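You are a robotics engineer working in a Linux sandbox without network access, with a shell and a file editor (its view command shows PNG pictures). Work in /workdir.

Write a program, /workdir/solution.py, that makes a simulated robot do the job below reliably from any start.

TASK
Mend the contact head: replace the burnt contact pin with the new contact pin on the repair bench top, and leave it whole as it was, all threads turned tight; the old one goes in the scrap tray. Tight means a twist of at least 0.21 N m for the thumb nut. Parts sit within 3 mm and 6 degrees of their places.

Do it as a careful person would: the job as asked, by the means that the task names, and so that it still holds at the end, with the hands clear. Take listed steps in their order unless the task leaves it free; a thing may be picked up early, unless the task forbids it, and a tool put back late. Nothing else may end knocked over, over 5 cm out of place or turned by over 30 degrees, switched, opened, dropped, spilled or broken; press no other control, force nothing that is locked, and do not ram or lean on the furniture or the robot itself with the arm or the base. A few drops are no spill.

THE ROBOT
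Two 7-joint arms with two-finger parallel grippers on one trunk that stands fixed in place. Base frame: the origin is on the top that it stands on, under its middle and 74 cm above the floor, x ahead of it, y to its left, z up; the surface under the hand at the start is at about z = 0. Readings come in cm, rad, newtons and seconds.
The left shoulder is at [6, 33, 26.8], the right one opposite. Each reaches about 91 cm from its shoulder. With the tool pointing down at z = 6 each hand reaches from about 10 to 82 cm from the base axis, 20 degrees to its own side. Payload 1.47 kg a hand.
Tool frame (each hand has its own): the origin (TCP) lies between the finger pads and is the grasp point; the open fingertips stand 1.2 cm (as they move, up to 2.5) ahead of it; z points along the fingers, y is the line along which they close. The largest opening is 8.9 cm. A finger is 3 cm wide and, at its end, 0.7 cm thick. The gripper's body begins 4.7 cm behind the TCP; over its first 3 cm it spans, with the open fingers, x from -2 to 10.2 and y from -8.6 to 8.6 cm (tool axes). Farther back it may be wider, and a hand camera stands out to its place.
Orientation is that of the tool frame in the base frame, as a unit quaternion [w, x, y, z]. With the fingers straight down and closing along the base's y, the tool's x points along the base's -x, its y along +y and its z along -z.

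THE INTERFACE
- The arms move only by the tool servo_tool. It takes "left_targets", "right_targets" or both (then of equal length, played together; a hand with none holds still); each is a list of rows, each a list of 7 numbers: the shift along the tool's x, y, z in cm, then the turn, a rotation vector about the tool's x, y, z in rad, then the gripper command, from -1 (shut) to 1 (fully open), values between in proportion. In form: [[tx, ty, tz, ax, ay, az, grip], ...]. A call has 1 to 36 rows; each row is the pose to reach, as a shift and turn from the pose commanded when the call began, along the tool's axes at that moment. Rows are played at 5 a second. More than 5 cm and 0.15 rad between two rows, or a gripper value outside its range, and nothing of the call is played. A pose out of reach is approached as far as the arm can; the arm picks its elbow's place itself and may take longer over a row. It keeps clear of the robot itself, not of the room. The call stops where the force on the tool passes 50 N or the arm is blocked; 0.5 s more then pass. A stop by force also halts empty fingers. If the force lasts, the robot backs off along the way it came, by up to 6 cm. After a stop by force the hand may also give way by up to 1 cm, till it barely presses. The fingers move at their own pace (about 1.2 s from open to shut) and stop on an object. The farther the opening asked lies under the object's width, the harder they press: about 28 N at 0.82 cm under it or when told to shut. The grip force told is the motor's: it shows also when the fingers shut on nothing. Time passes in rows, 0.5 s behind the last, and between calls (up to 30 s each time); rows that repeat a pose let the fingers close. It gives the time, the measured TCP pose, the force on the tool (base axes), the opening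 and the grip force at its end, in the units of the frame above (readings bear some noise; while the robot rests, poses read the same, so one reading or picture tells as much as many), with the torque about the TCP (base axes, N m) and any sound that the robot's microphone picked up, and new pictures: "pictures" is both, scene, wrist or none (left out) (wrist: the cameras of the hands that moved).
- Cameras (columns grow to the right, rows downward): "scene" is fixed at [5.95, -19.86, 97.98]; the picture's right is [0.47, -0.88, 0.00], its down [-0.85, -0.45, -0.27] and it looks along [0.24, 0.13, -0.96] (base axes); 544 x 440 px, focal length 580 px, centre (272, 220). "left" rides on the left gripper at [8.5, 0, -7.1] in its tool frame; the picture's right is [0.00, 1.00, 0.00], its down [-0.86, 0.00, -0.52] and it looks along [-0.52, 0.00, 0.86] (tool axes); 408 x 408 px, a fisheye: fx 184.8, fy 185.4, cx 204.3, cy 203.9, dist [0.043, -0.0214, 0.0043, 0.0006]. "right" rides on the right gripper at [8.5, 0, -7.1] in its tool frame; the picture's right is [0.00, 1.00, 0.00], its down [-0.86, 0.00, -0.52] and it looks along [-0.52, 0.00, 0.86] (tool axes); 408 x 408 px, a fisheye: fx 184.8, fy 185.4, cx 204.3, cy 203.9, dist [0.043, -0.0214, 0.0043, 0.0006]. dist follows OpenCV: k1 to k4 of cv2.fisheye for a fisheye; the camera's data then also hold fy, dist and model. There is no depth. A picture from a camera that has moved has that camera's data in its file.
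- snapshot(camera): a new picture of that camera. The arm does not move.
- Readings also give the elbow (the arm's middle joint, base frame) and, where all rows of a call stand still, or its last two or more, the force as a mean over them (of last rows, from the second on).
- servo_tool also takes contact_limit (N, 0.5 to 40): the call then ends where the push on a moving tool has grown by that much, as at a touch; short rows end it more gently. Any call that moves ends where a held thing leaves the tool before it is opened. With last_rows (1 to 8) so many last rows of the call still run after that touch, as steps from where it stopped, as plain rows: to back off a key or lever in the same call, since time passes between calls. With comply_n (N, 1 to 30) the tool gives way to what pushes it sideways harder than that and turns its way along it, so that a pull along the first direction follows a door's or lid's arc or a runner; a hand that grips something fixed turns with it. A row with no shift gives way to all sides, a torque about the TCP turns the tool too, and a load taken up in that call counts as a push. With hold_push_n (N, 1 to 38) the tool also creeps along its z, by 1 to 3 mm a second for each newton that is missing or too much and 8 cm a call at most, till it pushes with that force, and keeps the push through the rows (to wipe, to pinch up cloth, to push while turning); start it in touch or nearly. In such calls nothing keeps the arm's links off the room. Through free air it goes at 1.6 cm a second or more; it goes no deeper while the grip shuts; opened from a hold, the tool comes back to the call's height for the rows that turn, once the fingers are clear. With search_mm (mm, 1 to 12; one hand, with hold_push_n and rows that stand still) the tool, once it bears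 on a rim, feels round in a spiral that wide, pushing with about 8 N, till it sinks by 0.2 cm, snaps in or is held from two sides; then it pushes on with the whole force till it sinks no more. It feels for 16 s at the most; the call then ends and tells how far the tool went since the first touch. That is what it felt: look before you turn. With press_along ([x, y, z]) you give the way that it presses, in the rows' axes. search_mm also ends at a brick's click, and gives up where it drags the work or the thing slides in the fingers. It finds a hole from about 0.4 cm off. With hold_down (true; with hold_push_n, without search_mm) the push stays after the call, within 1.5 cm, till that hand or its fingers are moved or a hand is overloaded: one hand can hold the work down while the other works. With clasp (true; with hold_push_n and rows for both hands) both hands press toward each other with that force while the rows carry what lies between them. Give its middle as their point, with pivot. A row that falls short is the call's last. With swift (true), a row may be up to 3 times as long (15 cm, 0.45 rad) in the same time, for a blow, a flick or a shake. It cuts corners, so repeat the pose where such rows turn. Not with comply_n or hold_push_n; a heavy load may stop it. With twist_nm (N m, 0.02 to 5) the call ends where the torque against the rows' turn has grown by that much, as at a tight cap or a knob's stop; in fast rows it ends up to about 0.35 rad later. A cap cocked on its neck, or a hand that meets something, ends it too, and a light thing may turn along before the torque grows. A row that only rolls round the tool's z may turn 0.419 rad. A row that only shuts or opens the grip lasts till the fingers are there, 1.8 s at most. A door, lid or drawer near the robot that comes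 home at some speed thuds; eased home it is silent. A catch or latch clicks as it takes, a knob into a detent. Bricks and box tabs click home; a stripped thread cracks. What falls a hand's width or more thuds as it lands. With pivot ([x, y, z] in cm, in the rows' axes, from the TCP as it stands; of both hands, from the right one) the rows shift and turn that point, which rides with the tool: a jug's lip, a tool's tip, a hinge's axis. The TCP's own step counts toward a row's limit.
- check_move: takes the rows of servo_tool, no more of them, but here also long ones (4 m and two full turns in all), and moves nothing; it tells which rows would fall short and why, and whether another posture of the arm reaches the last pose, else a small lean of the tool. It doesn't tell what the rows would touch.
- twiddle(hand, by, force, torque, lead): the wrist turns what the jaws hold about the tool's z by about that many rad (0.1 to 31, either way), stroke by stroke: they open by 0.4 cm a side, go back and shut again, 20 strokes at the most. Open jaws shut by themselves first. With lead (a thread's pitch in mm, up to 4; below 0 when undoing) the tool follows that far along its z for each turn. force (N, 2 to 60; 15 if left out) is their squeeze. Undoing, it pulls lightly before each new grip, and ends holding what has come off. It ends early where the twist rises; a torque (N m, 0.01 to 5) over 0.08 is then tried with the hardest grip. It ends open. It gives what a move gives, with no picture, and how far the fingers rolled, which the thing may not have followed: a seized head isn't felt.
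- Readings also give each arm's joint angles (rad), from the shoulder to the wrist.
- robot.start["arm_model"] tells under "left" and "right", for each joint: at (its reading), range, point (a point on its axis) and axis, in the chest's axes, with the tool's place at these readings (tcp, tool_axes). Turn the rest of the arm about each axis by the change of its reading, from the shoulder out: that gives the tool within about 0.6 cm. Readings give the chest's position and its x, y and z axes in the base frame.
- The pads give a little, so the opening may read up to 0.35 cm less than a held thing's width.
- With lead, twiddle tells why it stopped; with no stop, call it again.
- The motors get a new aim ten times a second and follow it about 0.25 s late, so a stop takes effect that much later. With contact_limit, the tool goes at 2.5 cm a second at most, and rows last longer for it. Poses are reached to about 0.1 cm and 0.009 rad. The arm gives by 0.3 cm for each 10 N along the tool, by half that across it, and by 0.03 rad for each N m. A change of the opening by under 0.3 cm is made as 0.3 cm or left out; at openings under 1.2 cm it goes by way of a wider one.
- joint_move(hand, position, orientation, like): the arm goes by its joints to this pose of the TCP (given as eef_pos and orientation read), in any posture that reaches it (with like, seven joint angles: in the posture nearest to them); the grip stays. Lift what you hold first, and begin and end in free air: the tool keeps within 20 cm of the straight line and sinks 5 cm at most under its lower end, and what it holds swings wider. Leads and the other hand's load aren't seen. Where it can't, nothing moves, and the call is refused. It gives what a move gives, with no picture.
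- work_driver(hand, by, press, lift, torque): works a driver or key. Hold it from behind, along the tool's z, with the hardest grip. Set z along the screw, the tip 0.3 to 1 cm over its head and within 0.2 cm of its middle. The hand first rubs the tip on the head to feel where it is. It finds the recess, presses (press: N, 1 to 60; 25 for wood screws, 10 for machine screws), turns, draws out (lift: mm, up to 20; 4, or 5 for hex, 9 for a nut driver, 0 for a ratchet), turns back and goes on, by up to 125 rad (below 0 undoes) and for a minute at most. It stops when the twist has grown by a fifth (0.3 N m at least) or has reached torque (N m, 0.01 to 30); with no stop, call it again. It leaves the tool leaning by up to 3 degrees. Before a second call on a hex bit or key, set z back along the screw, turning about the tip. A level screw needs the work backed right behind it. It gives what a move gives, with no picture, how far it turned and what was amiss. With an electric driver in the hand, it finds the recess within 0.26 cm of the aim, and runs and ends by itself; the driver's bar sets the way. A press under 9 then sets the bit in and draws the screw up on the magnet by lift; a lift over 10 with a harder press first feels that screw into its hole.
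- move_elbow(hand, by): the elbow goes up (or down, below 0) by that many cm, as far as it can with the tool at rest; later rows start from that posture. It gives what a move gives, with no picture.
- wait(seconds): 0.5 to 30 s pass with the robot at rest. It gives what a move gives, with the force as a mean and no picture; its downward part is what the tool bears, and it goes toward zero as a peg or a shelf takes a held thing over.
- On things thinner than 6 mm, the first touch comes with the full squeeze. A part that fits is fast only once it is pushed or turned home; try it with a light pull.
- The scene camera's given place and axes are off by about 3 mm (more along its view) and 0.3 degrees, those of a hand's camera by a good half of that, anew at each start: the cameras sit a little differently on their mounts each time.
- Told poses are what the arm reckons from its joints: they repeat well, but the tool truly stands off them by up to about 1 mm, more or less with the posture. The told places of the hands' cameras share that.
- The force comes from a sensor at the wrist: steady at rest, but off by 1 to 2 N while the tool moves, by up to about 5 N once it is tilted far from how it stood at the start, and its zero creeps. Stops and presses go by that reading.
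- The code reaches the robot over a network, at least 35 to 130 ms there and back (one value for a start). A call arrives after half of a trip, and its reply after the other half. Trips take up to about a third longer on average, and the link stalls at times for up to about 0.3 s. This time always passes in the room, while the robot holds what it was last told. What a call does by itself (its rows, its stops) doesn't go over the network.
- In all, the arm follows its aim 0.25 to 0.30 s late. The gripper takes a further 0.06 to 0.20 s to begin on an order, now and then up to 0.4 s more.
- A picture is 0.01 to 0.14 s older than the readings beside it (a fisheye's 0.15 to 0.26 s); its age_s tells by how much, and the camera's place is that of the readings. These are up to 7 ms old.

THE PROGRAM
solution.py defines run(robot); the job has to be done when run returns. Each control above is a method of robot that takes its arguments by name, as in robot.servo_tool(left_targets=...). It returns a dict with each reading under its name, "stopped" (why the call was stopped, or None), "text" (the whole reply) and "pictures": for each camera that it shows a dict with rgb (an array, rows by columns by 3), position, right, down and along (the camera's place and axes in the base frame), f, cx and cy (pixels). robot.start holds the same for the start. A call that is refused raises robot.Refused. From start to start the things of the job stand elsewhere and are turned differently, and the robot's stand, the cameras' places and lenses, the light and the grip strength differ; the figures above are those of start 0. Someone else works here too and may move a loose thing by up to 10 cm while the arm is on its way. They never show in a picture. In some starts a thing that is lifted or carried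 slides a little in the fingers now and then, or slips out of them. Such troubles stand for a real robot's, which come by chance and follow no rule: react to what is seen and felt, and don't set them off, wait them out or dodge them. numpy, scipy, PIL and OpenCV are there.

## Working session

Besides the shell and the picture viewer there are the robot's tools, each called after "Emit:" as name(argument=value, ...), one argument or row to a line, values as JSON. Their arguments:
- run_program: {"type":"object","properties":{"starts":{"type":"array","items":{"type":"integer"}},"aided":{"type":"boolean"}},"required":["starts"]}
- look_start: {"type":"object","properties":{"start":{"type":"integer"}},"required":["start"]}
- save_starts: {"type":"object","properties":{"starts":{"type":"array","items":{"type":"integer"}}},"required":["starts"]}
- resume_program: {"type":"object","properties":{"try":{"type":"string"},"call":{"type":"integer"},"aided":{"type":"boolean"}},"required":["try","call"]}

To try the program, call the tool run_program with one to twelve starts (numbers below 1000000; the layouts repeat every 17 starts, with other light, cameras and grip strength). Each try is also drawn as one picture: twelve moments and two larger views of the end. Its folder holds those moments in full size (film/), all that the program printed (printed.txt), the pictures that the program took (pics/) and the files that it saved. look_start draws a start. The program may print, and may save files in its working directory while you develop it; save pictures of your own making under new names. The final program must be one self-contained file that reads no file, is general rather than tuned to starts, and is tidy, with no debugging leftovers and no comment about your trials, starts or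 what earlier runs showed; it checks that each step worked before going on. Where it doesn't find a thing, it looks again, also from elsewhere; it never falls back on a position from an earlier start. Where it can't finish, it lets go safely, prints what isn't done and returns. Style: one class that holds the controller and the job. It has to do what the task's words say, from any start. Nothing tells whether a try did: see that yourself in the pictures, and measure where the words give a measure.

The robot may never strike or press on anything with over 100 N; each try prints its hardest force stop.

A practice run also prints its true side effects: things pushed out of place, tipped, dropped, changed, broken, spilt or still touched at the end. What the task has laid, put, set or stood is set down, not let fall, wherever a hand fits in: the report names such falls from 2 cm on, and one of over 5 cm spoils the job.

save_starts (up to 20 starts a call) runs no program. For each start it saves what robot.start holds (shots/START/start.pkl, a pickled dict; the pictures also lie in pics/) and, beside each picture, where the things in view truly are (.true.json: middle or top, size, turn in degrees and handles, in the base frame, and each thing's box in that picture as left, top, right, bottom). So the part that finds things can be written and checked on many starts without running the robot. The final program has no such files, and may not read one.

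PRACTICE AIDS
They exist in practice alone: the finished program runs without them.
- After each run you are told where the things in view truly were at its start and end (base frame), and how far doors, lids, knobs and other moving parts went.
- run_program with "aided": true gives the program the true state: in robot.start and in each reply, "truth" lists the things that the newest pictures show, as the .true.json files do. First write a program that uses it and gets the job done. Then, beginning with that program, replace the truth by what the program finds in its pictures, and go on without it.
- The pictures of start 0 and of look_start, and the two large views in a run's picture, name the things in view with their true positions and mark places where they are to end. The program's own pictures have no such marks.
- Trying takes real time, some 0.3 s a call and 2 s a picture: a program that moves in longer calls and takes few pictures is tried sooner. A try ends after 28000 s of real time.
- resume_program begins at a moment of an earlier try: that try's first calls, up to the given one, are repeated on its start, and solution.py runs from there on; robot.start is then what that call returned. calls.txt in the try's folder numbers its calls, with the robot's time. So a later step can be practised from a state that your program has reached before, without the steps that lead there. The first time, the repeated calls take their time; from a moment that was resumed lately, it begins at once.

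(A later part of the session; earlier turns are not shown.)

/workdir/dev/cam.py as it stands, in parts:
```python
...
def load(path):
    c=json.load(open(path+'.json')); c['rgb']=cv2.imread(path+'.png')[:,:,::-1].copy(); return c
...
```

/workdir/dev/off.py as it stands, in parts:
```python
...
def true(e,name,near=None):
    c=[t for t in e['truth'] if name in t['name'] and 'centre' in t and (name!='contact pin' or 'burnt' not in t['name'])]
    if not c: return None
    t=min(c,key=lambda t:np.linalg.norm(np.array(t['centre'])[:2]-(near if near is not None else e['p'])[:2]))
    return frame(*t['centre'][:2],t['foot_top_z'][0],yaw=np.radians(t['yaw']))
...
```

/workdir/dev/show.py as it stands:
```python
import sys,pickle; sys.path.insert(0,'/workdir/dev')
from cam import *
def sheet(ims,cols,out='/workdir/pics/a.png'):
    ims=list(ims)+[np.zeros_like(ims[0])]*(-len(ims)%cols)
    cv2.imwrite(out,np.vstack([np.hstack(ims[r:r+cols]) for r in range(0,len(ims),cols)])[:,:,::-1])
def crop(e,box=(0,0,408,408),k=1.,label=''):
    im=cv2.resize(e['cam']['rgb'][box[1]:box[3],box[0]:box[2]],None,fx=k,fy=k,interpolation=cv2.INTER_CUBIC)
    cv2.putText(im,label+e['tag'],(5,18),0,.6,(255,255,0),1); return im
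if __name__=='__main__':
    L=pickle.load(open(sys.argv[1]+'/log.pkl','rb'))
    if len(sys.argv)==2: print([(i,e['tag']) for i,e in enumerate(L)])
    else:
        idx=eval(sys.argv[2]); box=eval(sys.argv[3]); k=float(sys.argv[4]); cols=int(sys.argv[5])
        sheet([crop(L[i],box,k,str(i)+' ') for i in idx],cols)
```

```bash
cd /workdir && cat src/e_job.py; cat dev/tail.py; cat dev/off.py
```

```text
    # ------------------------------------------------------------------ finding things

    def look(self):
        self.reading = self.robot.wait(seconds=0.5)
        picture = self.robot.snapshot(camera=self.hand)["pictures"][self.hand]
        return self.make_view(picture, self.tool, self.read("finger_gap"))

    def look_round(self, xy, z, wrists=(-2.2, 0.0, 2.2)):
        """Pictures of a place with the hand over it, turned several ways."""
        offset = xy - SHOULDERS[self.hand]
        azimuth = np.arctan2(offset[1], offset[0])
        xy = SHOULDERS[self.hand] + np.clip(np.linalg.norm(offset), 22, 50) * direction(azimuth)
        views = []
        for wrist in wrists if self.wrist() < 0 else wrists[::-1]:
            pose = upright(xy, z, azimuth + wrist)
            if self.room(self.hand_points(pose)) > 1.0:
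                self.travel(pose)
                views.append(self.look())
        return views

    def without_head(self, view):
        """The view with the head's own pins, bars and nuts blanked out."""
        corners = [(x, y, z) for x in np.linspace(-9.4, 9.4, 5) for y in (-1.9, 1.9) for z in (DISC_Z, TOP_Z + 0.3)]
        pixels = self.project(view, placed(self.head.pose, corners)).round().astype(np.int32)
        mask = cv2.fillConvexPoly(view.mask.copy(), cv2.convexHull(pixels), 0)
        return SimpleNamespace(**{**vars(view), "mask": mask})

    def slack(self, name):
        """How far a thing on the bench may be off a rough pose; its height is known once the camera is measured."""
        return 1, 1, 0.04 if self.mount.any() else 0.3, 0, 0, 0 if name == "nut" or "pin" in name else 0.1

    def find(self, views, name, centre, radius, shun=()):
        """The pose of a thing that stands on the bench within the radius, or None."""
        if name not in ("head", "tray"):
            views = [self.without_head(view) for view in views]
        best, best_merit = None, 0.0
        for score, guess in self.search(views, PATCHES[name], np.asarray(centre), radius, shun=shun):
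            if score > 0.5:
                pose, support = self.fit(views, name, guess, self.slack(name))
                if support > {"tray": 0.3, "new pin": 0.35}.get(name, 0.55) and score + support > best_merit:
                    best, best_merit = pose, score + support
        return best

    def note(self, thing, pose):
        """Record a new pose of a thing, keeping the sense of one whose two ends look alike."""
        if abs(wrap(yaw_of(pose) - yaw_of(thing.pose))) > np.pi / 2:
            pose = pose @ frame(yaw=np.pi)
        thing.pose = pose
        for part in self.things:
            if part.seated:
                part.pose = self.head.pose @ part.seat

    def sight(self, thing, view):
        """Bring a thing's pose up to date from one view; False if the view does not show it."""
        if thing.seated:
            thing = self.head
        if thing is self.head:
            pose, support = self.fit([view], "head", grounded(thing.pose), self.slack("head"))
            if support > 0.7:
                self.note(thing, pose)
                return True
        for radius in (2.5, 14.0):
            pose = self.find([view], thing.name, thing.pose[:2, 3], radius, self.look_alikes(thing))
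            if pose is not None:
                self.note(thing, pose)
                return True
        return False

    def look_alikes(self, thing):
        return [(other.pose[:2, 3], 2.0) for other in self.things if other is not thing and other.name == thing.name]

    def seek(self, thing):
        """Look for a thing from several sides, first from near where it was and then from high above."""
        for z, radius in ((18.0, 20.0), (SURVEY_Z, 50.0)):
            views = self.look_round(thing.pose[:2, 3], z)
            pose = self.find(views, thing.name, thing.pose[:2, 3], radius, self.look_alikes(thing)) if views else None
            if pose is not None:
                self.note(thing, pose)
                return
        raise RuntimeError(f"the {thing.name} is nowhere to be seen")

    def approach(self, thing, place):
        """Bring the hand to place(), a pose that depends on where the thing is, and see the thing from there."""
        for _ in range(6):
            goal = place()
            if np.linalg.norm(goal[:2, 3] - self.tool[:2, 3]) < 1.0 and abs(wrap(yaw_of(goal) - yaw_of(self.tool))) < 0.2:
                self.move(goal)
            else:
                self.travel(goal)
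            before = thing.pose
            view = self.look()
            if not self.sight(thing, view):
                self.seek(self.head if thing.seated else thing)
            elif np.abs(placed(thing.pose, [(0, 0, 0)]) - placed(before, [(0, 0, 0)])).max() < 0.8 and \
                    abs(wrap(yaw_of(place()) - yaw_of(goal))) < 0.15:
                return view
        raise RuntimeError(f"the {thing.name} does not stay in one place")

    def add(self, name, pose=None, seat=None, seated=False):
        thing = SimpleNamespace(name=name, pose=self.head.pose @ seat if seated else pose, seat=seat, seated=seated, grip=None)
        self.things.append(thing)
        return thing

    def draw_back(self, hand, z):
        """Raise a hand and draw it in toward its shoulder."""
        self.hand = hand
        self.aim = self.tool
        radius, azimuth, _ = self.polar(self.tool)
        self.lift(max(0.0, SURVEY_Z - self.tool[2, 3]))
        xy = SHOULDERS[hand] + min(radius, 25.0) * direction(azimuth)
        self.move(upright(xy, z, azimuth + np.clip(self.wrist(), -2.4, 2.4)), step=3.5)

    def survey(self):
        """Find everything, choose the arm, measure its camera's mount and map the bench."""
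        scene = self.make_view(self.reading["pictures"]["scene"])
        middle = (28.0, 0.0)
        pose = self.find([scene], "head", middle, 40.0)
        for hand in SHOULDERS:
            if pose is None:
                self.draw_back(hand, 45.0)
                pose = self.find([self.look()], "head", middle, 45.0)
        if pose is None:
            raise RuntimeError("the contact head is nowhere to be seen")
        self.head = self.add("head", pose)
        worker, idler = sorted(SHOULDERS, key=lambda hand: np.linalg.norm(SHOULDERS[hand] - pose[:2, 3]))
        self.draw_back(idler, 58.0)
        self.draw_back(worker, SURVEY_Z)

        views = self.look_round(pose[:2, 3], SURVEY_Z)
        if not self.sight(self.head, views[-1]):
            self.seek(self.head)
        for name in ("tray", "new pin"):
            pose = self.find(views, name, self.head.pose[:2, 3], 45.0)
            thing = self.add(name, self.head.pose if pose is None else pose)
            if pose is None:
                self.seek_far(thing)
        self.tray, new_pin = self.things[-2:]
        self.map_bench(views + [scene])

        for _ in range(3):
            near = self.look_round(self.head.pose[:2, 3], 15.0, (-2.35, -0.8, 0.8, 2.35))
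            if len(near) > 1 and self.sight(self.head, near[-1]):
                pose, support = self.fit(near, "head", grounded(self.head.pose), (1, 1, 0, 0, 0, 0.1), (5, 3, 2, 1.5, 1.5),
                                         (0.2, 0.2, 0.2, 0.003, 0.003, 0.003))
                if support > 0.75:
                    self.note(self.head, pose)
                    break
            self.seek(self.head)
        else:
            raise RuntimeError("the contact head cannot be measured")
        self.map_bench(views + near + [scene])
        new_pin.seat = frame(self.burnt_socket(near), 0, 3.2)
        return new_pin

    def seek_far(self, thing):
        for offset in ((0, -18), (0, 18), (-12, 0)):
            views = self.look_round(self.head.pose[:2, 3] + offset, SURVEY_Z, (-2.2, 2.2))
            pose = self.find(views, thing.name, self.head.pose[:2, 3], 55.0)
            if pose is not None:
                thing.pose = pose
                return
        raise RuntimeError(f"the {thing.name} is nowhere to be seen")

    def pin_colours(self, views):
        """How golden the tip of the pin in each socket looks."""
        tips = placed(self.head.pose, [(x, 0, z) for x in SOCKET_X for z in (8.9, 9.1, 9.2)])
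        looks = []
        for view in views:
            pixels = self.project(view, tips)[None]
            looks.append(np.where(self.sample(view.mask, pixels) > 0, self.sample(view.classes["gold"], pixels), np.nan))
        looks = np.array(looks).reshape(len(views), 3, 3)
        return np.nansum(looks, (0, 2)) / np.maximum(np.isfinite(looks).sum((0, 2)), 1)

    def burnt_socket(self, views):
        gold = self.pin_colours(views)
        if np.sort(gold)[1] - gold.min() < 0.25:
            raise RuntimeError("no pin of the head looks burnt")
        return SOCKET_X[gold.argmin()]

    # ------------------------------------------------------------------ handling parts

    def grasp_pose(self, part, heading):
        return upright(part.pose[:2, 3], part.pose[2, 3] + GRASPS[part.name][1] + FINGERTIP, heading)

    def headings(self, part):
        """The headings with which the jaws fit a part where it is."""
        if "bar" in part.name or ("pin" in part.name and part.seated):
            return yaw_of(part.pose) + np.array([0, np.pi])
        return np.arange(0, 2 * np.pi, np.pi / 8)

    def reach_round(self, part, headings=None):
        """Put the open jaws round a part, after a look from above it and another from close by."""
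        self.gap = GRASPS[part.name][0] + 1.5
        clear = max(body.offsets[-2] for body in SHAPES[part.name]) - GRASPS[part.name][1] + 1.2

        def grasp():
            options = [self.grasp_pose(part, heading) for heading in headings or self.headings(part)]
            return self.best_pose(options, ignore=(part, self.head) if part.seated else (part,))

        if part.seated:
            clear = TOP_Z + 1.2 - part.pose[2, 3] - GRASPS[part.name][1]
        else:
            self.approach(part, lambda: raised(grasp(), max(clear, CARRY_Z - GRASPS[part.name][1])))
        self.approach(part, lambda: raised(grasp(), clear))
        goal = grasp()
        self.move(raised(goal, clear - 0.6))
        if not self.move(raised(goal, 0.6), step=0.5, contact_limit=4) or not self.move(goal, step=0.2, contact_limit=4):
            if self.tool[2, 3] > goal[2, 3] + 0.3:
                self.lift(clear)
                raise LookupError(f"the fingers met something over the {part.name}")
            self.lift(0.1)

    def clasp(self, part):
        """Shut the jaws on a part and note how it lies in them."""
        self.set_gap(max(0.0, GRASPS[part.name][0] - 1.0))
        if not self.grips(part):
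            raise LookupError(f"the jaws missed the {part.name}")
        tool = self.tool
        ahead = direction(yaw_of(tool))
        middle = tool[:2, 3] + ahead * (ahead @ (part.pose[:2, 3] - tool[:2, 3]))
        part.grip = np.linalg.inv(tool) @ frame(*middle, part.pose[2, 3], yaw=yaw_of(tool))

    def draw_off(self, part):
        """Lift a gripped part clear of where it is."""
        self.held = part
        seated, part.seated = part.seated, False
        if seated and not self.lift(TOP_Z + 0.6 - part.pose[2, 3], step=0.3, contact_limit=6):
            raise RuntimeError(f"the {part.name} is stuck")
        self.lift(1.0 if seated else 2.0)
        self.see_load(self.look())

    def see_load(self, view):
        """Measure how the held part lies in the fingers."""
        part = self.held
        slack = (0.3, 0.1, 0.2, 0.01, 0.03, 0.02) if "bar" in part.name else (0.3, 0.05, 0.03, 0, 0.003, 0)
        pose, support = self.fit([view], part.name, view.tool @ part.grip, slack)
        if support > 0.4:
            part.grip = np.linalg.inv(view.tool) @ pose
        part.pose = view.tool @ part.grip
        return support

    def let_go(self):
        part, self.held = self.held, None
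        part.pose = self.tool @ part.grip
        self.set_gap(GRASPS[part.name][0] + 1.3)

    def set_down(self, part, z):
        """Lower the held part straight down till it rests on a surface at about z, and let go."""
        height = (self.tool @ part.grip)[2, 3] - z
        if height > 2.0:
            self.lift(2.0 - height)
        self.lift(-min(height, 2.0) - 0.8, step=0.15, contact_limit=2.5)
        self.let_go()
        part.pose = frame(*part.pose[:2, 3], z, yaw=yaw_of(part.pose))

    def park(self, part):
        self.travel(raised(self.parking_place(part), 3.0))
        self.see_load(self.look())
        self.set_down(part, 0.0)
        self.lift(4.0)

    def scrap(self, part):
        """Stand the held pin in the middle of the tray."""
        def over_tray(z):
            options = [upright(self.tray.pose[:2, 3], z, heading) for heading in np.arange(0, 2 * np.pi, np.pi / 8)]
            return upright(self.tray.pose[:2, 3], z + 5.0, yaw_of(self.best_pose(options, (self.tray,))))

        self.approach(self.tray, lambda: raised(over_tray(6.2), 5.6))
        self.see_load(self.approach(self.tray, lambda: over_tray(6.2)))
        self.set_down(part, TRAY_FLOOR)
        self.lift(6.0)

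    def line_up(self, part, z, aside=(0.0, 0.0)):
        """Hold the part with its foot at z right over its seat, going by pictures that show both."""
        for attempt in range(6):
            view = self.look()
            if not self.sight(self.head, view):
                self.seek(self.head)
            self.see_load(view)
            seat = self.head.pose @ part.seat
            yaw = yaw_of(part.pose)
            if "bar" in part.name:
                yaw += wrap(2 * (yaw_of(seat) - yaw)) / 2
            goal = frame(*placed(seat, (*aside, 0))[:2], z, yaw=yaw) @ np.linalg.inv(part.grip)
            ends = [(x, 0, 0) for x in ((-STUD_X, STUD_X) if "bar" in part.name else (0,))]
            miss = placed(goal @ part.grip, ends) - placed(part.pose, ends)
            if np.abs(miss[:, 2]).max() < 0.15 and np.linalg.norm(miss[:, :2], axis=1).max() < 0.04 + 0.01 * attempt:
                return
            if np.linalg.norm(miss[:, :2], axis=1).max() > 1.0:
                self.travel(raised(goal, CARRY_Z - z))
            else:
                self.move(goal, step=0.5)

    def insert(self, part, mouth, depth, headings):
        """Lower the held part into its seat: it can catch at the height mouth, and is home at depth."""
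        def over_seat():
            xy = placed(self.head.pose, part.seat[:3, 3])[:2]
            options = [upright(xy, depth + GRASPS[part.name][1] + FINGERTIP, heading) for heading in headings()]
            return raised(self.best_pose(options, (self.head,)), CARRY_Z - depth)

        self.see_load(self.approach(self.head, over_seat))
        for aside in ((0, 0), (0, 0), (0.06, 0), (-0.06, 0), (0, 0.06), (0, -0.06), (0.12, 0), (-0.12, 0)):
            self.line_up(part, mouth + 0.35, aside)
            for limit in (2.5, 4.0):
                self.lift(depth - 0.3 - (self.tool @ part.grip)[2, 3], step=0.15, contact_limit=limit)
                height = (self.tool @ part.grip)[2, 3]
                if height < depth + 0.25:
                    part.seated = True
                    return
            self.lift(mouth + 0.6 - height, step=0.3)
        raise RuntimeError(f"the {part.name} does not go into its place")

    def carry(self, part, take, put):
        """Take a part and put it somewhere; when it gets away, find it and begin again."""
        for _ in range(5):
            try:
                take(part)
                put(part)
                return
            except LookupError as trouble:
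                print(f"{trouble}: trying again")
                self.recover(part)
        raise RuntimeError(f"the {part.name} keeps getting away")

    def recover(self, part):
        lost = self.held is not None
        if lost:
            part.pose = self.tool @ part.grip
            self.held = None
        self.set_gap(GRASPS[part.name][0] + 1.5)
        self.lift(max(1.0, CARRY_Z + FINGERTIP - self.tool[2, 3]))
        if lost:
            self.look()
            if np.linalg.norm(part.pose[:2, 3] - placed(self.head.pose, part.seat[:3, 3])[:2]) < 0.5:
                part.seated = True
                self.note(self.head, self.head.pose)
            else:
                self.seek(part)

    def pick(self, part):
        self.reach_round(part)
        self.clasp(part)
        self.draw_off(part)

    def refit(self, part):
        """Put a held pin or bar in its place on the head."""
        def along_bars():
            return yaw_of(self.head.pose) + np.array([0, np.pi])

        self.insert(part, DISC_Z if "pin" in part.name else TOP_Z, part.seat[2, 3], along_bars)
        self.let_go()
        self.lift(CARRY_Z + FINGERTIP - self.tool[2, 3])
        self.sight(self.head, self.look())

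    # ------------------------------------------------------------------ the thumb nuts

    def stroke_range(self, nut):
        """The widest run of headings through which the hand can turn on a nut."""
        pose = self.head.pose @ nut.seat
        radius, azimuth, _ = self.polar(pose)
        limit = WRIST_RANGE if radius > 18 else 2.0
        runs = [[]]
        for heading in azimuth + np.linspace(-limit, limit, 19):
            points = self.hand_points(upright(pose[:2, 3], 10.0, heading))
            if self.room(points, (self.head, nut)) > 0.5:
                runs[-1].append(heading)
            else:
                runs.append([])
        run = max(runs, key=len)
        if len(run) < 5:
            raise RuntimeError("there is no room to turn a nut")
        return run[0], run[-1]

    def swing_back(self, nut, by, z):
        """Open the jaws, turn the hand without the nut, and centre it on the stud again."""
        self.gap = GRASPS["nut"][0] + 1.1
        self.roll(by)
        goal = upright(nut.pose[:2, 3], z, yaw_of(self.aim))
        if np.abs(goal[:3, 3] - self.aim[:3, 3]).max() > 0.04:
            self.move(goal)

    def comes_off(self, rest):
        """Pull lightly on the gripped nut; rest is the upward force of the open hand."""
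        start = self.tool[2, 3]
        for _ in range(12):
            if self.read("ft_force")[2] < rest - 3.0:
                return False
            if self.tool[2, 3] > start + 0.45:
                return True
            self.lift(0.08, hold=2)
        return False

    def unscrew(self, nut):
        if not nut.seated:
            return self.pick(nut)
        first, last = self.stroke_range(nut)
        span, turned = last - first, 0.0
        self.reach_round(nut, [first])
        z = self.aim[2, 3]
        while turned < 2 * np.pi * 12:
            rest = self.read("ft_force")[2]
            self.gap = GRASPS["nut"][0] - 0.8
            self.roll(span, rise=span / (2 * np.pi) * PITCH + 0.03)
            if not self.grips(nut):
                raise LookupError("the jaws missed the nut")
            turned += span
            rise = min(turned / (2 * np.pi) * PITCH, 0.75)
            nut.pose = raised(self.head.pose @ nut.seat, rise)
            if turned > 2 * np.pi * 5:
                self.clasp(nut)
                if self.comes_off(rest):
                    return self.draw_off(nut)
            self.swing_back(nut, -span, z + rise)
        raise RuntimeError("a nut does not come off")

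    def tighten(self, room):
        """Turn the nut with the hardest grip till it takes the twist and the pads slide on it; False if it does not."""
        start = yaw_of(self.aim)
        self.gap = 0.0
        if self.roll(-room / 2, step=0.1, twist_nm=TWIST):
            return False
        self.roll(wrap(start - room - yaw_of(self.aim)), step=0.1)
        return True

    def screw_on(self, nut):
        first, last = self.stroke_range(nut)
        span = last - first
        self.insert(nut, STUD_TOP, 8.2, lambda: [last])
        z = self.aim[2, 3]
        self.let_go()
        self.note(self.head, self.head.pose)
        self.swing_back(nut, 0.001, z)
        for _ in range(int(2 * np.pi * 11 / span)):
            self.gap = GRASPS["nut"][0] - 0.8
            free = self.roll(-span, rise=-span / (2 * np.pi) * PITCH, twist_nm=0.1)
            turned = self.polar(upright(nut.pose[:2, 3], 0, last))[2] - self.wrist()
            z = max(z - turned / (2 * np.pi) * PITCH, nut.seat[2, 3] + GRASPS["nut"][1] + FINGERTIP)
            if free:
                self.swing_back(nut, span, z)
                continue
            self.swing_back(nut, turned, z)
            if self.tighten(min(span, 3.0)):
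                self.set_gap(GRASPS["nut"][0] + 1.3)
                self.lift(CARRY_Z + FINGERTIP - self.tool[2, 3])
                self.sight(self.head, self.look())
                return
            self.swing_back(nut, self.polar(upright(nut.pose[:2, 3], 0, last))[2] - self.wrist(), z)
        raise RuntimeError("a nut does not get tight")

    # ------------------------------------------------------------------ the job

    def mend(self):
        new_pin = self.survey()
        nuts = [self.add("nut", seat=frame(x, 0, 7.4), seated=True) for x in (-STUD_X, STUD_X)]
        clamp = self.add("clamp bar", seat=frame(0, 0, 6.6), seated=True)
        guide = self.add("guide bar", seat=frame(0, 0, 5.6), seated=True)
        burnt = self.add("burnt pin", seat=new_pin.seat, seated=True)
        for nut in nuts:
            self.carry(nut, self.unscrew, self.park)
        for part in (clamp, guide):
            self.carry(part, self.pick, self.park)
        self.carry(burnt, self.pick, self.scrap)
        for part in (new_pin, guide, clamp):
            self.carry(part, self.pick, self.refit)
        for nut in nuts:
            self.carry(nut, self.pick, self.screw_on)
        self.look_round(self.head.pose[:2, 3], 22.0, (0.0,))

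    def run(self):
        try:
            self.mend()
            print("the contact head is mended")
        except (RuntimeError, self.robot.Refused) as trouble:
            print(f"not done: {trouble}")


def run(robot):
    ContactHeadRepair(robot).run()


# ---- development logging
import pickle, traceback, time as _time
def _p6(T): return '[%.2f %.2f %.2f|%.1f %.1f %.1f]'%(*T[:3,3],*np.degrees(Rotation.from_matrix(T[:3,:3]).as_euler('xyz')))
class _Spy:
    def __init__(s,robot):
        s._r=robot; s.start=robot.start; s.Refused=robot.Refused; s.f=open('trace.txt','w'); s.log=[]; s.job=None; s.n=0; s.last=robot.start; s.tag=[]; s.seen={}
    def w(s,*a): s.f.write('  '*len(s.tag)+' '.join(map(str,a))+'\n'); s.f.flush()
    def __getattr__(s,name):
        def call(**kw):
            o=getattr(s._r,name)(**kw); s.n+=1; h=s.job.hand
            if name=='snapshot':
                t=o.get('truth',[]); t=t['things'] if isinstance(t,dict) else t; l=s.last; j=s.job
                s.log.append(dict(tag='/'.join(s.tag[-2:]),cam=o['pictures'][kw['camera']],truth=t,hand=h,p=l[h+'_eef_pos'],q=l[h+'_orientation'],gap=l[h+'_finger_gap'],mount=j.mount.copy(),call=s.n,held=j.held and j.held.name,grip=j.held and j.held.grip,things=[(x.name,x.pose,x.seated) for x in j.things]))
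                s.w('#%d PIC %d'%(s.n,len(s.log)-1))
                for x in t:
                    if 'centre' in x:
                        k=(x['name'],); v=(x['centre'],x['yaw'] if 'bar' in x['name'] or 'body' in x['name'] or 'nut' in x['name'] else 0,x['tilt'])
                        old=s.seen.setdefault(k,[])
                        if not any(np.abs(np.array(v[0])-u[0]).max()<.15 and abs(v[1]-u[1])<1.5 and abs(v[2]-u[2])<1.5 for u in old[-4:]):
                            old.append(v); s.w('   TRUE',x['name'],*v,x['foot_top_z'])
            elif h+'_eef_pos' in o:
                s.last=o
                if name!='wait' or s.tag[-1:]!=['look']:
                    s.w('#%d %.0f'%(s.n,o['clock']),name[:5],len(kw.get(h+'_targets',[])),o[h+'_eef_pos'],'F',o[h+'_ft_force'],'Tz',o[h+'_wrist_torque'][2],'gap',o[h+'_finger_gap'],o[h+'_grasp_force'],'J7 %.2f'%o[h+'_joint angles'][6],re.sub(r'stopped in|; the commanded.*|the force on the tool ','',o['stopped'] or ''),*[(k,v) for k,v in o.items() if not k.startswith(('left','right','chest','truth','pict','text','clock','stopped'))])
            else: s.w('#%d'%s.n,name,o.get('text','')[:200])
            return o
        return call
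import re
def _wrap(spy,name,show):
    f=getattr(ContactHeadRepair,name)
    def g(self,*a,**k):
        if show: spy.w('>',name,*[x.name for x in a if isinstance(x,SimpleNamespace) and hasattr(x,'name')])
        spy.tag.append(name)
        try: r=f(self,*a,**k)
        finally: spy.tag.pop()
        if name=='fit': spy.w('  fit',a[1],_p6(r[0]),'%.2f'%r[1],*(['mount',self.mount[:3].round(3),np.degrees(self.mount[3:]).round(2)] if len(a)>5 else []))
        if name=='search': spy.w('  search',*['%.2f@(%.1f,%.1f)'%(sc,*T[:2,3]) for sc,T in r])
        if name=='see_load': spy.w('  grip',_p6(self.held.grip@frame(rx=np.pi)))
        if name in('pin_colours','twist','stroke_range','comes_off'): spy.w('  =',name,np.round(np.asarray(r,float),3))
        return r
    setattr(ContactHeadRepair,name,g)
def run(robot):
    spy=_Spy(robot); job=spy.job=ContactHeadRepair(spy); t0=_time.time()
    for n in 'look fit search see_load pin_colours stroke_range comes_off'.split(): _wrap(spy,n,False)
    for n in 'survey seek reach_round draw_off park scrap line_up insert recover unscrew tighten screw_on refit pick stand_up inspect'.split():
        if hasattr(ContactHeadRepair,n): _wrap(spy,n,True)
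    try: job.run()
    except Exception: print(traceback.format_exc()[-900:])
    finally:
        pickle.dump(spy.log,open('log.pkl','wb')); print('calls',spy.n,'pics',len(spy.log),'clock',spy.last['clock'],'real',round(_time.time()-t0))
        if job.bench_map is not None: pickle.dump(vars(job.bench_map),open('map.pkl','wb'))
"offline helpers"
import sys,pickle,glob,json,time; sys.path.insert(0,'/workdir/dev')
from show import sheet
src=''.join(open(f).read() for f in sorted(glob.glob('/workdir/src/*.py'))); exec(compile(src,'sol','exec'))
np.set_printoptions(precision=3,suppress=True,linewidth=200)
def new():
    s=ContactHeadRepair.__new__(ContactHeadRepair); s.mount=np.zeros(6); return s
def toolof(e):
    T=np.eye(4); q=e['q']; T[:3,:3]=Rotation.from_quat([*q[1:],q[0]]).as_matrix(); T[:3,3]=e['p']; return T
def V(s,e):
    v=s.make_view(e['cam'],toolof(e),e['gap']); v.rgb=e['cam']['rgb']; return v
def P6(T): return np.r_[T[:3,3],np.degrees(Rotation.from_matrix(T[:3,:3]).as_euler('xyz'))]
def true(e,name,near=None):
    c=[t for t in e['truth'] if name in t['name'] and 'centre' in t and (name!='contact pin' or 'burnt' not in t['name'])]
    if not c: return None
    t=min(c,key=lambda t:np.linalg.norm(np.array(t['centre'])[:2]-(near if near is not None else e['p'])[:2]))
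    return frame(*t['centre'][:2],t['foot_top_z'][0],yaw=np.radians(t['yaw']))
def draw(s,v,items,box=None,k=3,label='',size=200):
    if box is None:
        c=s.project(v,placed(items[0][1],[0,0,1])); x0,y0=np.clip((c-size/2).astype(int),0,np.array(v.mask.shape[::-1])-size); box=(x0,y0,x0+size,y0+size)
    im=v.rgb.copy(); im[v.mask==0,2]=np.minimum(255,im[v.mask==0,2].astype(int)+50)
    im=cv2.resize(im[box[1]:box[3],box[0]:box[2]],None,fx=k,fy=k,interpolation=cv2.INTER_CUBIC)
    for name,T in items:
        m=s.match_edges(v,SHAPES[name],T,1.5); uv=s.project(v,placed(T,m.points)); e=((uv-m.pixels)*m.normals).sum(1)
        for p,w,r in zip(uv,m.weight,e): cv2.circle(im,tuple((((p-box[:2]+.5)*k-.5)*4).round().astype(int)),4,(0,255,255) if w>.25 and abs(r)<.8 else (255,0,0),-1,cv2.LINE_AA,2)
    cv2.putText(im,label,(5,18),0,.6,(255,255,0),1); return im
```

View /workdir/start0/pics/000_scene.png

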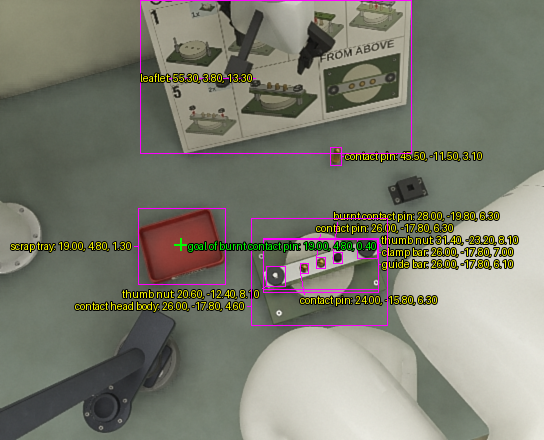

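```bash
cd /workdir && ls runs | tail -40; ls runs/019_start1; ls dev; cat dev/show.py; nproc; free -g | head -2
```

```text
002_start0
003_start0
004_start0
005_start0
006_start7
007_start2
008_start2
009_start0
010_start0
011_start0
012_start0
013_start0
013_start15
013_start2
014_start0
014_start2
015_start0
015_start15
015_start2
016_start2
017_start2
018_start2
019_start1
019_start10
019_start11
019_start12
019_start13
019_start3
019_start4
019_start5
019_start6
019_start7
019_start8
019_start9
calls.txt
film
film.png
log.pkl
map.pkl
pics
printed.txt
solution.py
trace.txt
base.py
cam.py
e1.py
e2.py
e3.py
e4.py
e5.py
e6.py
e7.py
e8.py
geo.py
j1.py
m.py
maps.py
off.py
show.py
slides.py
t1.py
t2.py
t3.py
tail.py
import sys,pickle; sys.path.insert(0,'/workdir/dev')
from cam import *
def sheet(ims,cols,out='/workdir/pics/a.png'):
    ims=list(ims)+[np.zeros_like(ims[0])]*(-len(ims)%cols)
    cv2.imwrite(out,np.vstack([np.hstack(ims[r:r+cols]) for r in range(0,len(ims),cols)])[:,:,::-1])
def crop(e,box=(0,0,408,408),k=1.,label=''):
    im=cv2.resize(e['cam']['rgb'][box[1]:box[3],box[0]:box[2]],None,fx=k,fy=k,interpolation=cv2.INTER_CUBIC)
    cv2.putText(im,label+e['tag'],(5,18),0,.6,(255,255,0),1); return im
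if __name__=='__main__':
    L=pickle.load(open(sys.argv[1]+'/log.pkl','rb'))
    if len(sys.argv)==2: print([(i,e['tag']) for i,e in enumerate(L)])
    else:
        idx=eval(sys.argv[2]); box=eval(sys.argv[3]); k=float(sys.argv[4]); cols=int(sys.argv[5])
        sheet([crop(L[i],box,k,str(i)+' ') for i in idx],cols)
2
               total        used        free      shared  buff/cache   available
Mem:               3           0           3           0           0           3
```

```bash
cd /workdir && python3 dev/show.py runs/019_start1 && cat runs/019_start1/printed.txt | tail -20; python3 dev/show.py runs/019_start1 "[0,1,2,3,4,5]" "(0,0,408,408)" 1.2 3
```

```text
[(0, 'survey/look'), (1, 'survey/look'), (2, 'survey/look'), (3, 'survey/look'), (4, 'survey/look'), (5, 'survey/look'), (6, 'survey/look'), (7, 'reach_round/look'), (8, 'draw_off/look'), (9, 'park/look'), (10, 'reach_round/look'), (11, 'draw_off/look'), (12, 'park/look'), (13, 'reach_round/look'), (14, 'draw_off/look'), (15, 'park/look'), (16, 'reach_round/look'), (17, 'draw_off/look'), (18, 'park/look'), (19, 'reach_round/look'), (20, 'draw_off/look'), (21, 'scrap/look'), (22, 'scrap/look'), (23, 'reach_round/look'), (24, 'reach_round/look'), (25, 'draw_off/look'), (26, 'insert/look'), (27, 'line_up/look'), (28, 'line_up/look'), (29, 'line_up/look'), (30, 'line_up/look'), (31, 'line_up/look'), (32, 'line_up/look'), (33, 'refit/look'), (34, 'reach_round/look'), (35, 'reach_round/look'), (36, 'draw_off/look'), (37, 'insert/look'), (38, 'line_up/look'), (39, 'line_up/look'), (40, 'line_up/look'), (41, 'refit/look'), (42, 'reach_round/look'), (43, 'reach_round/look'), (44, 'draw_off/look'), (45, 'insert/look'), (46, 'line_up/look'), (47, 'line_up/look'), (48, 'line_up/look'), (49, 'refit/look'), (50, 'reach_round/look'),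 (51, 'reach_round/look'), (52, 'draw_off/look'), (53, 'insert/look'), (54, 'line_up/look'), (55, 'line_up/look'), (56, 'screw_on/look'), (57, 'reach_round/look'), (58, 'reach_round/look'), (59, 'draw_off/look'), (60, 'insert/look'), (61, 'line_up/look'), (62, 'line_up/look'), (63, 'line_up/look'), (64, 'line_up/look'), (65, 'screw_on/look'), (66, 'look')]
the contact head is mended
calls 404 pics 67 clock 690.7 real 772
```

View /workdir/pics/a.png

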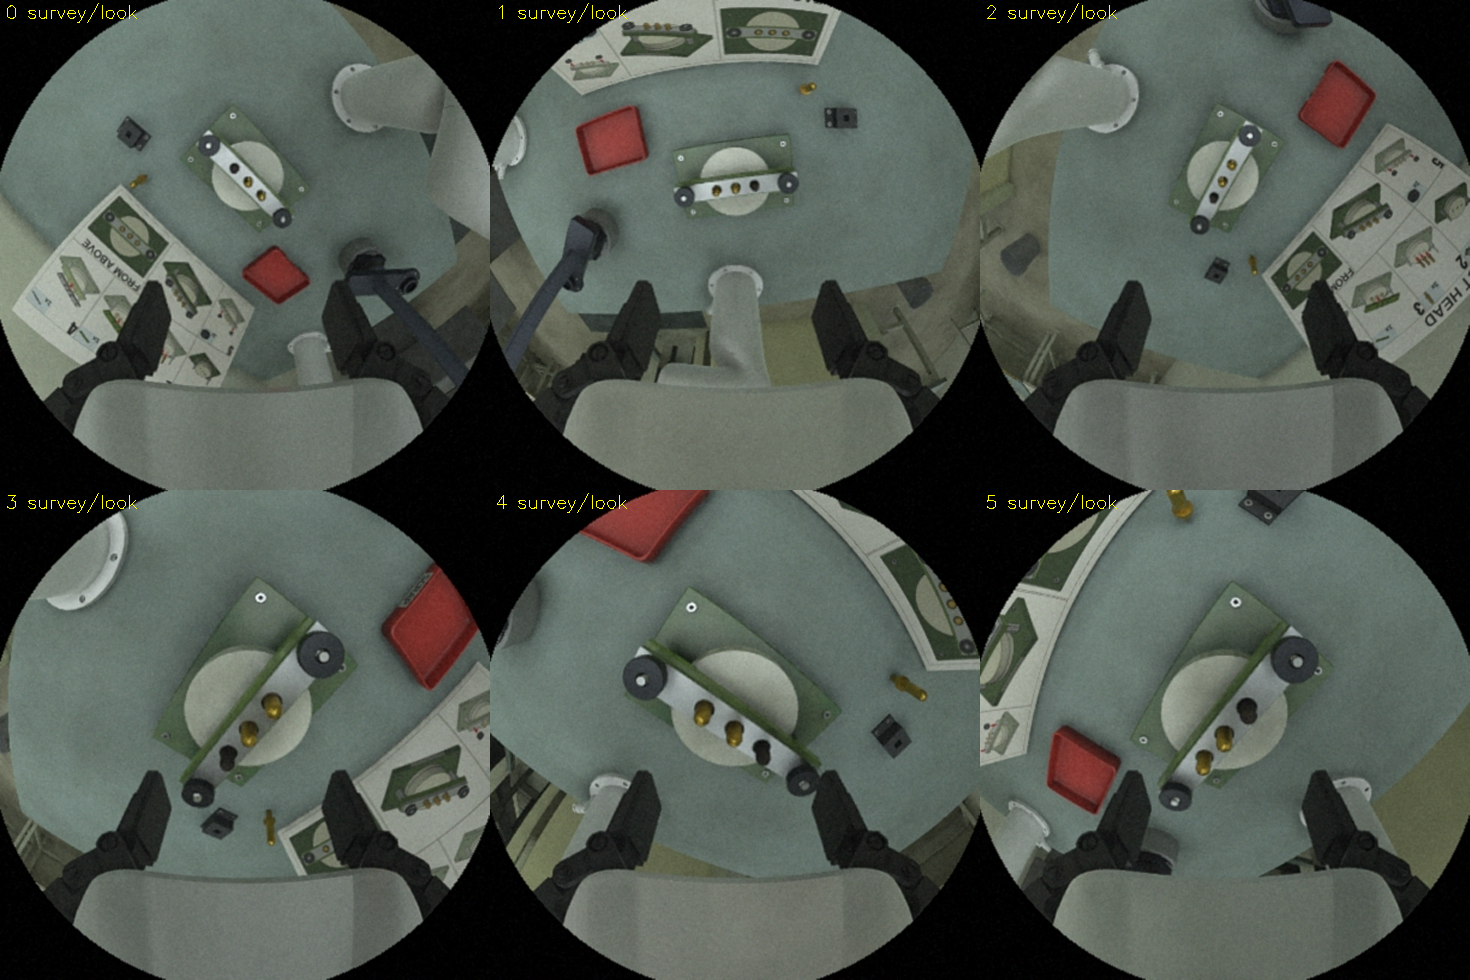

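View /workdir/runs/019_start1/film.png

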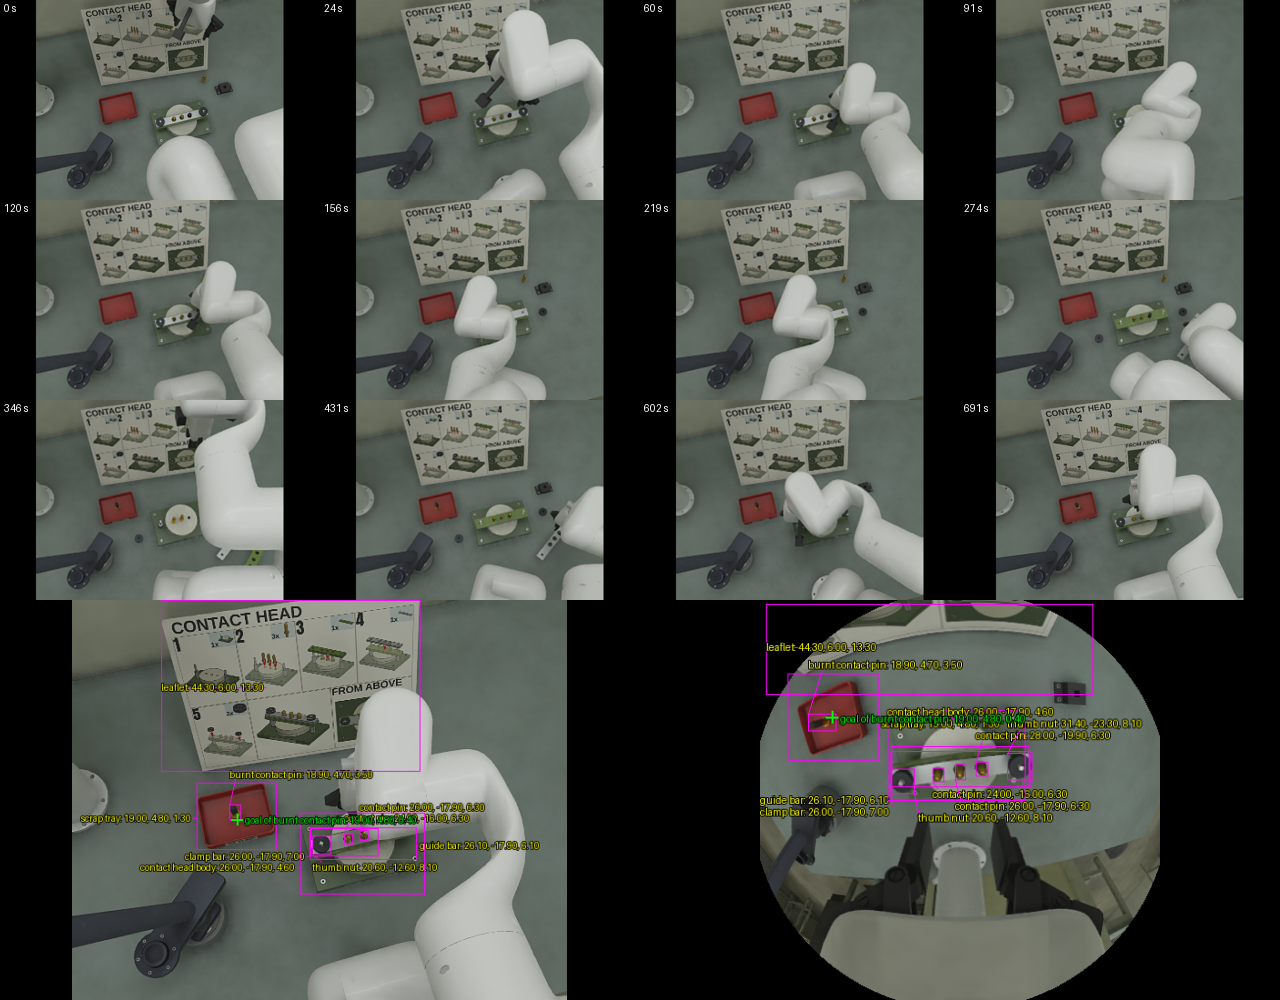

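```bash
cd /workdir && grep -rh -i "in reach\|fall short\|falls short" runs/*/printed.txt runs/*/trace.txt 2>/dev/null | cut -c1-330 | sort | uniq -c | sort -rn | head -8; cat dev/e8.py | head -40; python3 - <<'E'
import json,glob,numpy as np
for s in range(17):
    t={}
    for f in glob.glob(f'shots/{s}/pics/*.true.json'):
        d=json.load(open(f)); d=d['things'] if isinstance(d,dict) else d
        for x in d:
            c=x.get('centre') or x.get('middle') or x.get('top')
            if x['name']=='contact pin' and c[2]>4: continue
            t[x['name']]=(np.round(c[:2],0).tolist(),round(x.get('yaw',0)))
    print(s,*[(k[:12],t.get(k)) for k in ('contact head body','scrap tray','contact pin','leaflet')])
E
```

```text
      4 every row is in reach
      1 right hand would fall short: row 8, 9, 10, 11 (row 8: the arm would meet the robot's body; short by 0.0 cm and 0.559 rad; another posture of the arm reaches the last pose)
      1 right hand would fall short: row 1, 2, 3, 4, 5, 6, 7, 8, 9, 10, 11, 12, 13, 14, 15, 16, 17, 18, 19, 20, 21, 22, 23 (row 1: the arm would meet the robot's body; short by 21.8 cm and 0.297 rad; no clear posture reaches the last pose from here; it does with the tool turned by [0.262, 0.0, 0.0] rad about the base axes)
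      1 [20.8, -21.6, 17] {'stopped': None, 'every row is in reach': ''}
      1 [20.8, -21.6, 10] {'stopped': None, 'every row is in reach': ''}
      1 [15.8, 1.4, 10] {'stopped': None, 'every row is in reach': ''}
      1 [13.6, -5.4, 10] {'stopped': None, 'every row is in reach': ''}
exec(open('/workdir/dev/off.py').read())
def col(s,v,P):
    px=s.project(v,np.array(P,float))[None]; ok=s.sample(v.mask,px)[0]>0
    if ok.sum()<3: return None
    c=np.log(np.median(s.sample(v.rgb.astype(np.float32)+2,px)[0][ok],0)); return np.array([c[0]-c[1],c[1],c[2]-c[1]])
for d in sorted(glob.glob('/workdir/runs/019_*')):
    L=pickle.load(open(d+'/log.pkl','rb')); s=new(); R={}
    for i,e in enumerate(L):
        if e['held'] or e['p'][2]<9: continue
        s.mount=e['mount']; v=V(s,e); H=true(e,'body'); b=(v.rgb[200,200]+2)/v.image[200,200]; b=np.log(b); b=np.array([b[0]-b[1],b[1],b[2]-b[1]])
        R.setdefault('bench',[]).append(b)
        if H is not None:
            c=col(s,v,placed(H,[(x,y,1.63) for x in (-7,7) for y in (-4.5,4.5,-5.5,5.5)]))
            if c is not None: R.setdefault('plate',[]).append(c-b)
        for n in ('guide','clamp'):
            T=true(e,n)
            if T is not None and T[2,3]<.5:
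                c=col(s,v,placed(T,[(x,y,.9) for x in (-5,-4.5,4.5,5,6,-6) for y in (-.7,0,.7)]))
                if c is not None: R.setdefault(n,[]).append(c-b)
    print(d[-7:],' '.join('%s %s..%s'%(k,np.percentile(r,10,axis=0).round(2),np.percentile(r,90,axis=0).round(2)) for k,r in R.items() if k!='clamp'))
0 ('contact head', ([26.0, -18.0], -45)) ('scrap tray', ([19.0, 5.0], -45)) ('contact pin', ([46.0, -12.0], -67)) ('leaflet', ([55.0, 4.0], -49))
1 ('contact head', ([26.0, -18.0], -45)) ('scrap tray', ([19.0, 5.0], -45)) ('contact pin', ([45.0, -17.0], -164)) ('leaflet', ([44.0, 6.0], -50))
2 ('contact head', ([21.0, 14.0], -90)) ('scrap tray', ([32.0, 35.0], -90)) ('contact pin', ([19.0, -16.0], 9)) ('leaflet', ([56.0, 22.0], -91))
3 ('contact head', ([21.0, 14.0], -90)) ('scrap tray', ([32.0, 35.0], -90)) ('contact pin', ([20.0, -10.0], 131)) ('leaflet', ([52.0, 16.0], -98))
4 ('contact head', ([25.0, 16.0], -135)) ('scrap tray', ([47.0, 24.0], -135)) ('contact pin', ([19.0, -15.0], -23)) ('leaflet', ([55.0, 1.0], -147))
5 ('contact head', ([26.0, -18.0], -45)) ('scrap tray', ([19.0, 5.0], -45)) ('contact pin', ([41.0, -26.0], -115)) ('leaflet', ([54.0, -1.0], -53))
6 ('contact head', ([21.0, 14.0], -90)) ('scrap tray', ([32.0, 35.0], -90)) ('contact pin', ([31.0, 18.0], 174)) ('leaflet', ([54.0, 6.0], -81))
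7 ('contact head', ([19.0, -11.0], -45)) ('scrap tray', ([12.0, 12.0], -45)) ('contact pin', ([33.0, -20.0], 129)) ('leaflet', ([44.0, 6.0], -51))
8 ('contact head', ([16.0, 9.0], -90)) ('scrap tray', ([27.0, 30.0], -90)) ('contact pin', ([24.0, -23.0], 78)) ('leaflet', ([52.0, 1.0], -90))
9 ('contact head', ([26.0, -18.0], -45)) ('scrap tray', ([19.0, 5.0], -45)) ('contact pin', ([39.0, -12.0], -84)) ('leaflet', ([50.0, 2.0], -47))
10 ('contact head', ([26.0, -18.0], -45)) ('scrap tray', ([19.0, 5.0], -45)) ('contact pin', ([38.0, -15.0], -25)) ('leaflet', ([57.0, 2.0], -44))
11 ('contact head', ([19.0, -11.0], -45)) ('scrap tray', ([12.0, 12.0], -45)) ('contact pin', ([29.0, -25.0], -7)) ('leaflet', ([44.0, 0.0], -31))
12 ('contact head', ([26.0, -18.0], -45)) ('scrap tray', ([19.0, 5.0], -45)) ('contact pin', ([39.0, -24.0], 22)) ('leaflet', ([47.0, 1.0], -46))
13 ('contact head', ([21.0, 14.0], -90)) ('scrap tray', ([32.0, 35.0], -90)) ('contact pin', ([24.0, -9.0], -167)) ('leaflet', ([55.0, 20.0], -95))
14 ('contact head', ([26.0, -18.0], -45)) ('scrap tray', ([19.0, 5.0], -45)) ('contact pin', ([35.0, -9.0], 141)) ('leaflet', ([57.0, 1.0], -48))
15 ('contact head', ([21.0, -6.0], -90)) ('scrap tray', ([34.0, -13.0], 91)) ('contact pin', ([11.0, -14.0], -143)) ('leaflet', ([54.0, -11.0], -89))
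16 ('contact head', ([21.0, -6.0], -90)) ('scrap tray', ([37.0, -13.0], -117)) ('contact pin', ([28.0, -37.0], 114)) ('leaflet', ([57.0, -1.0], -92))
```

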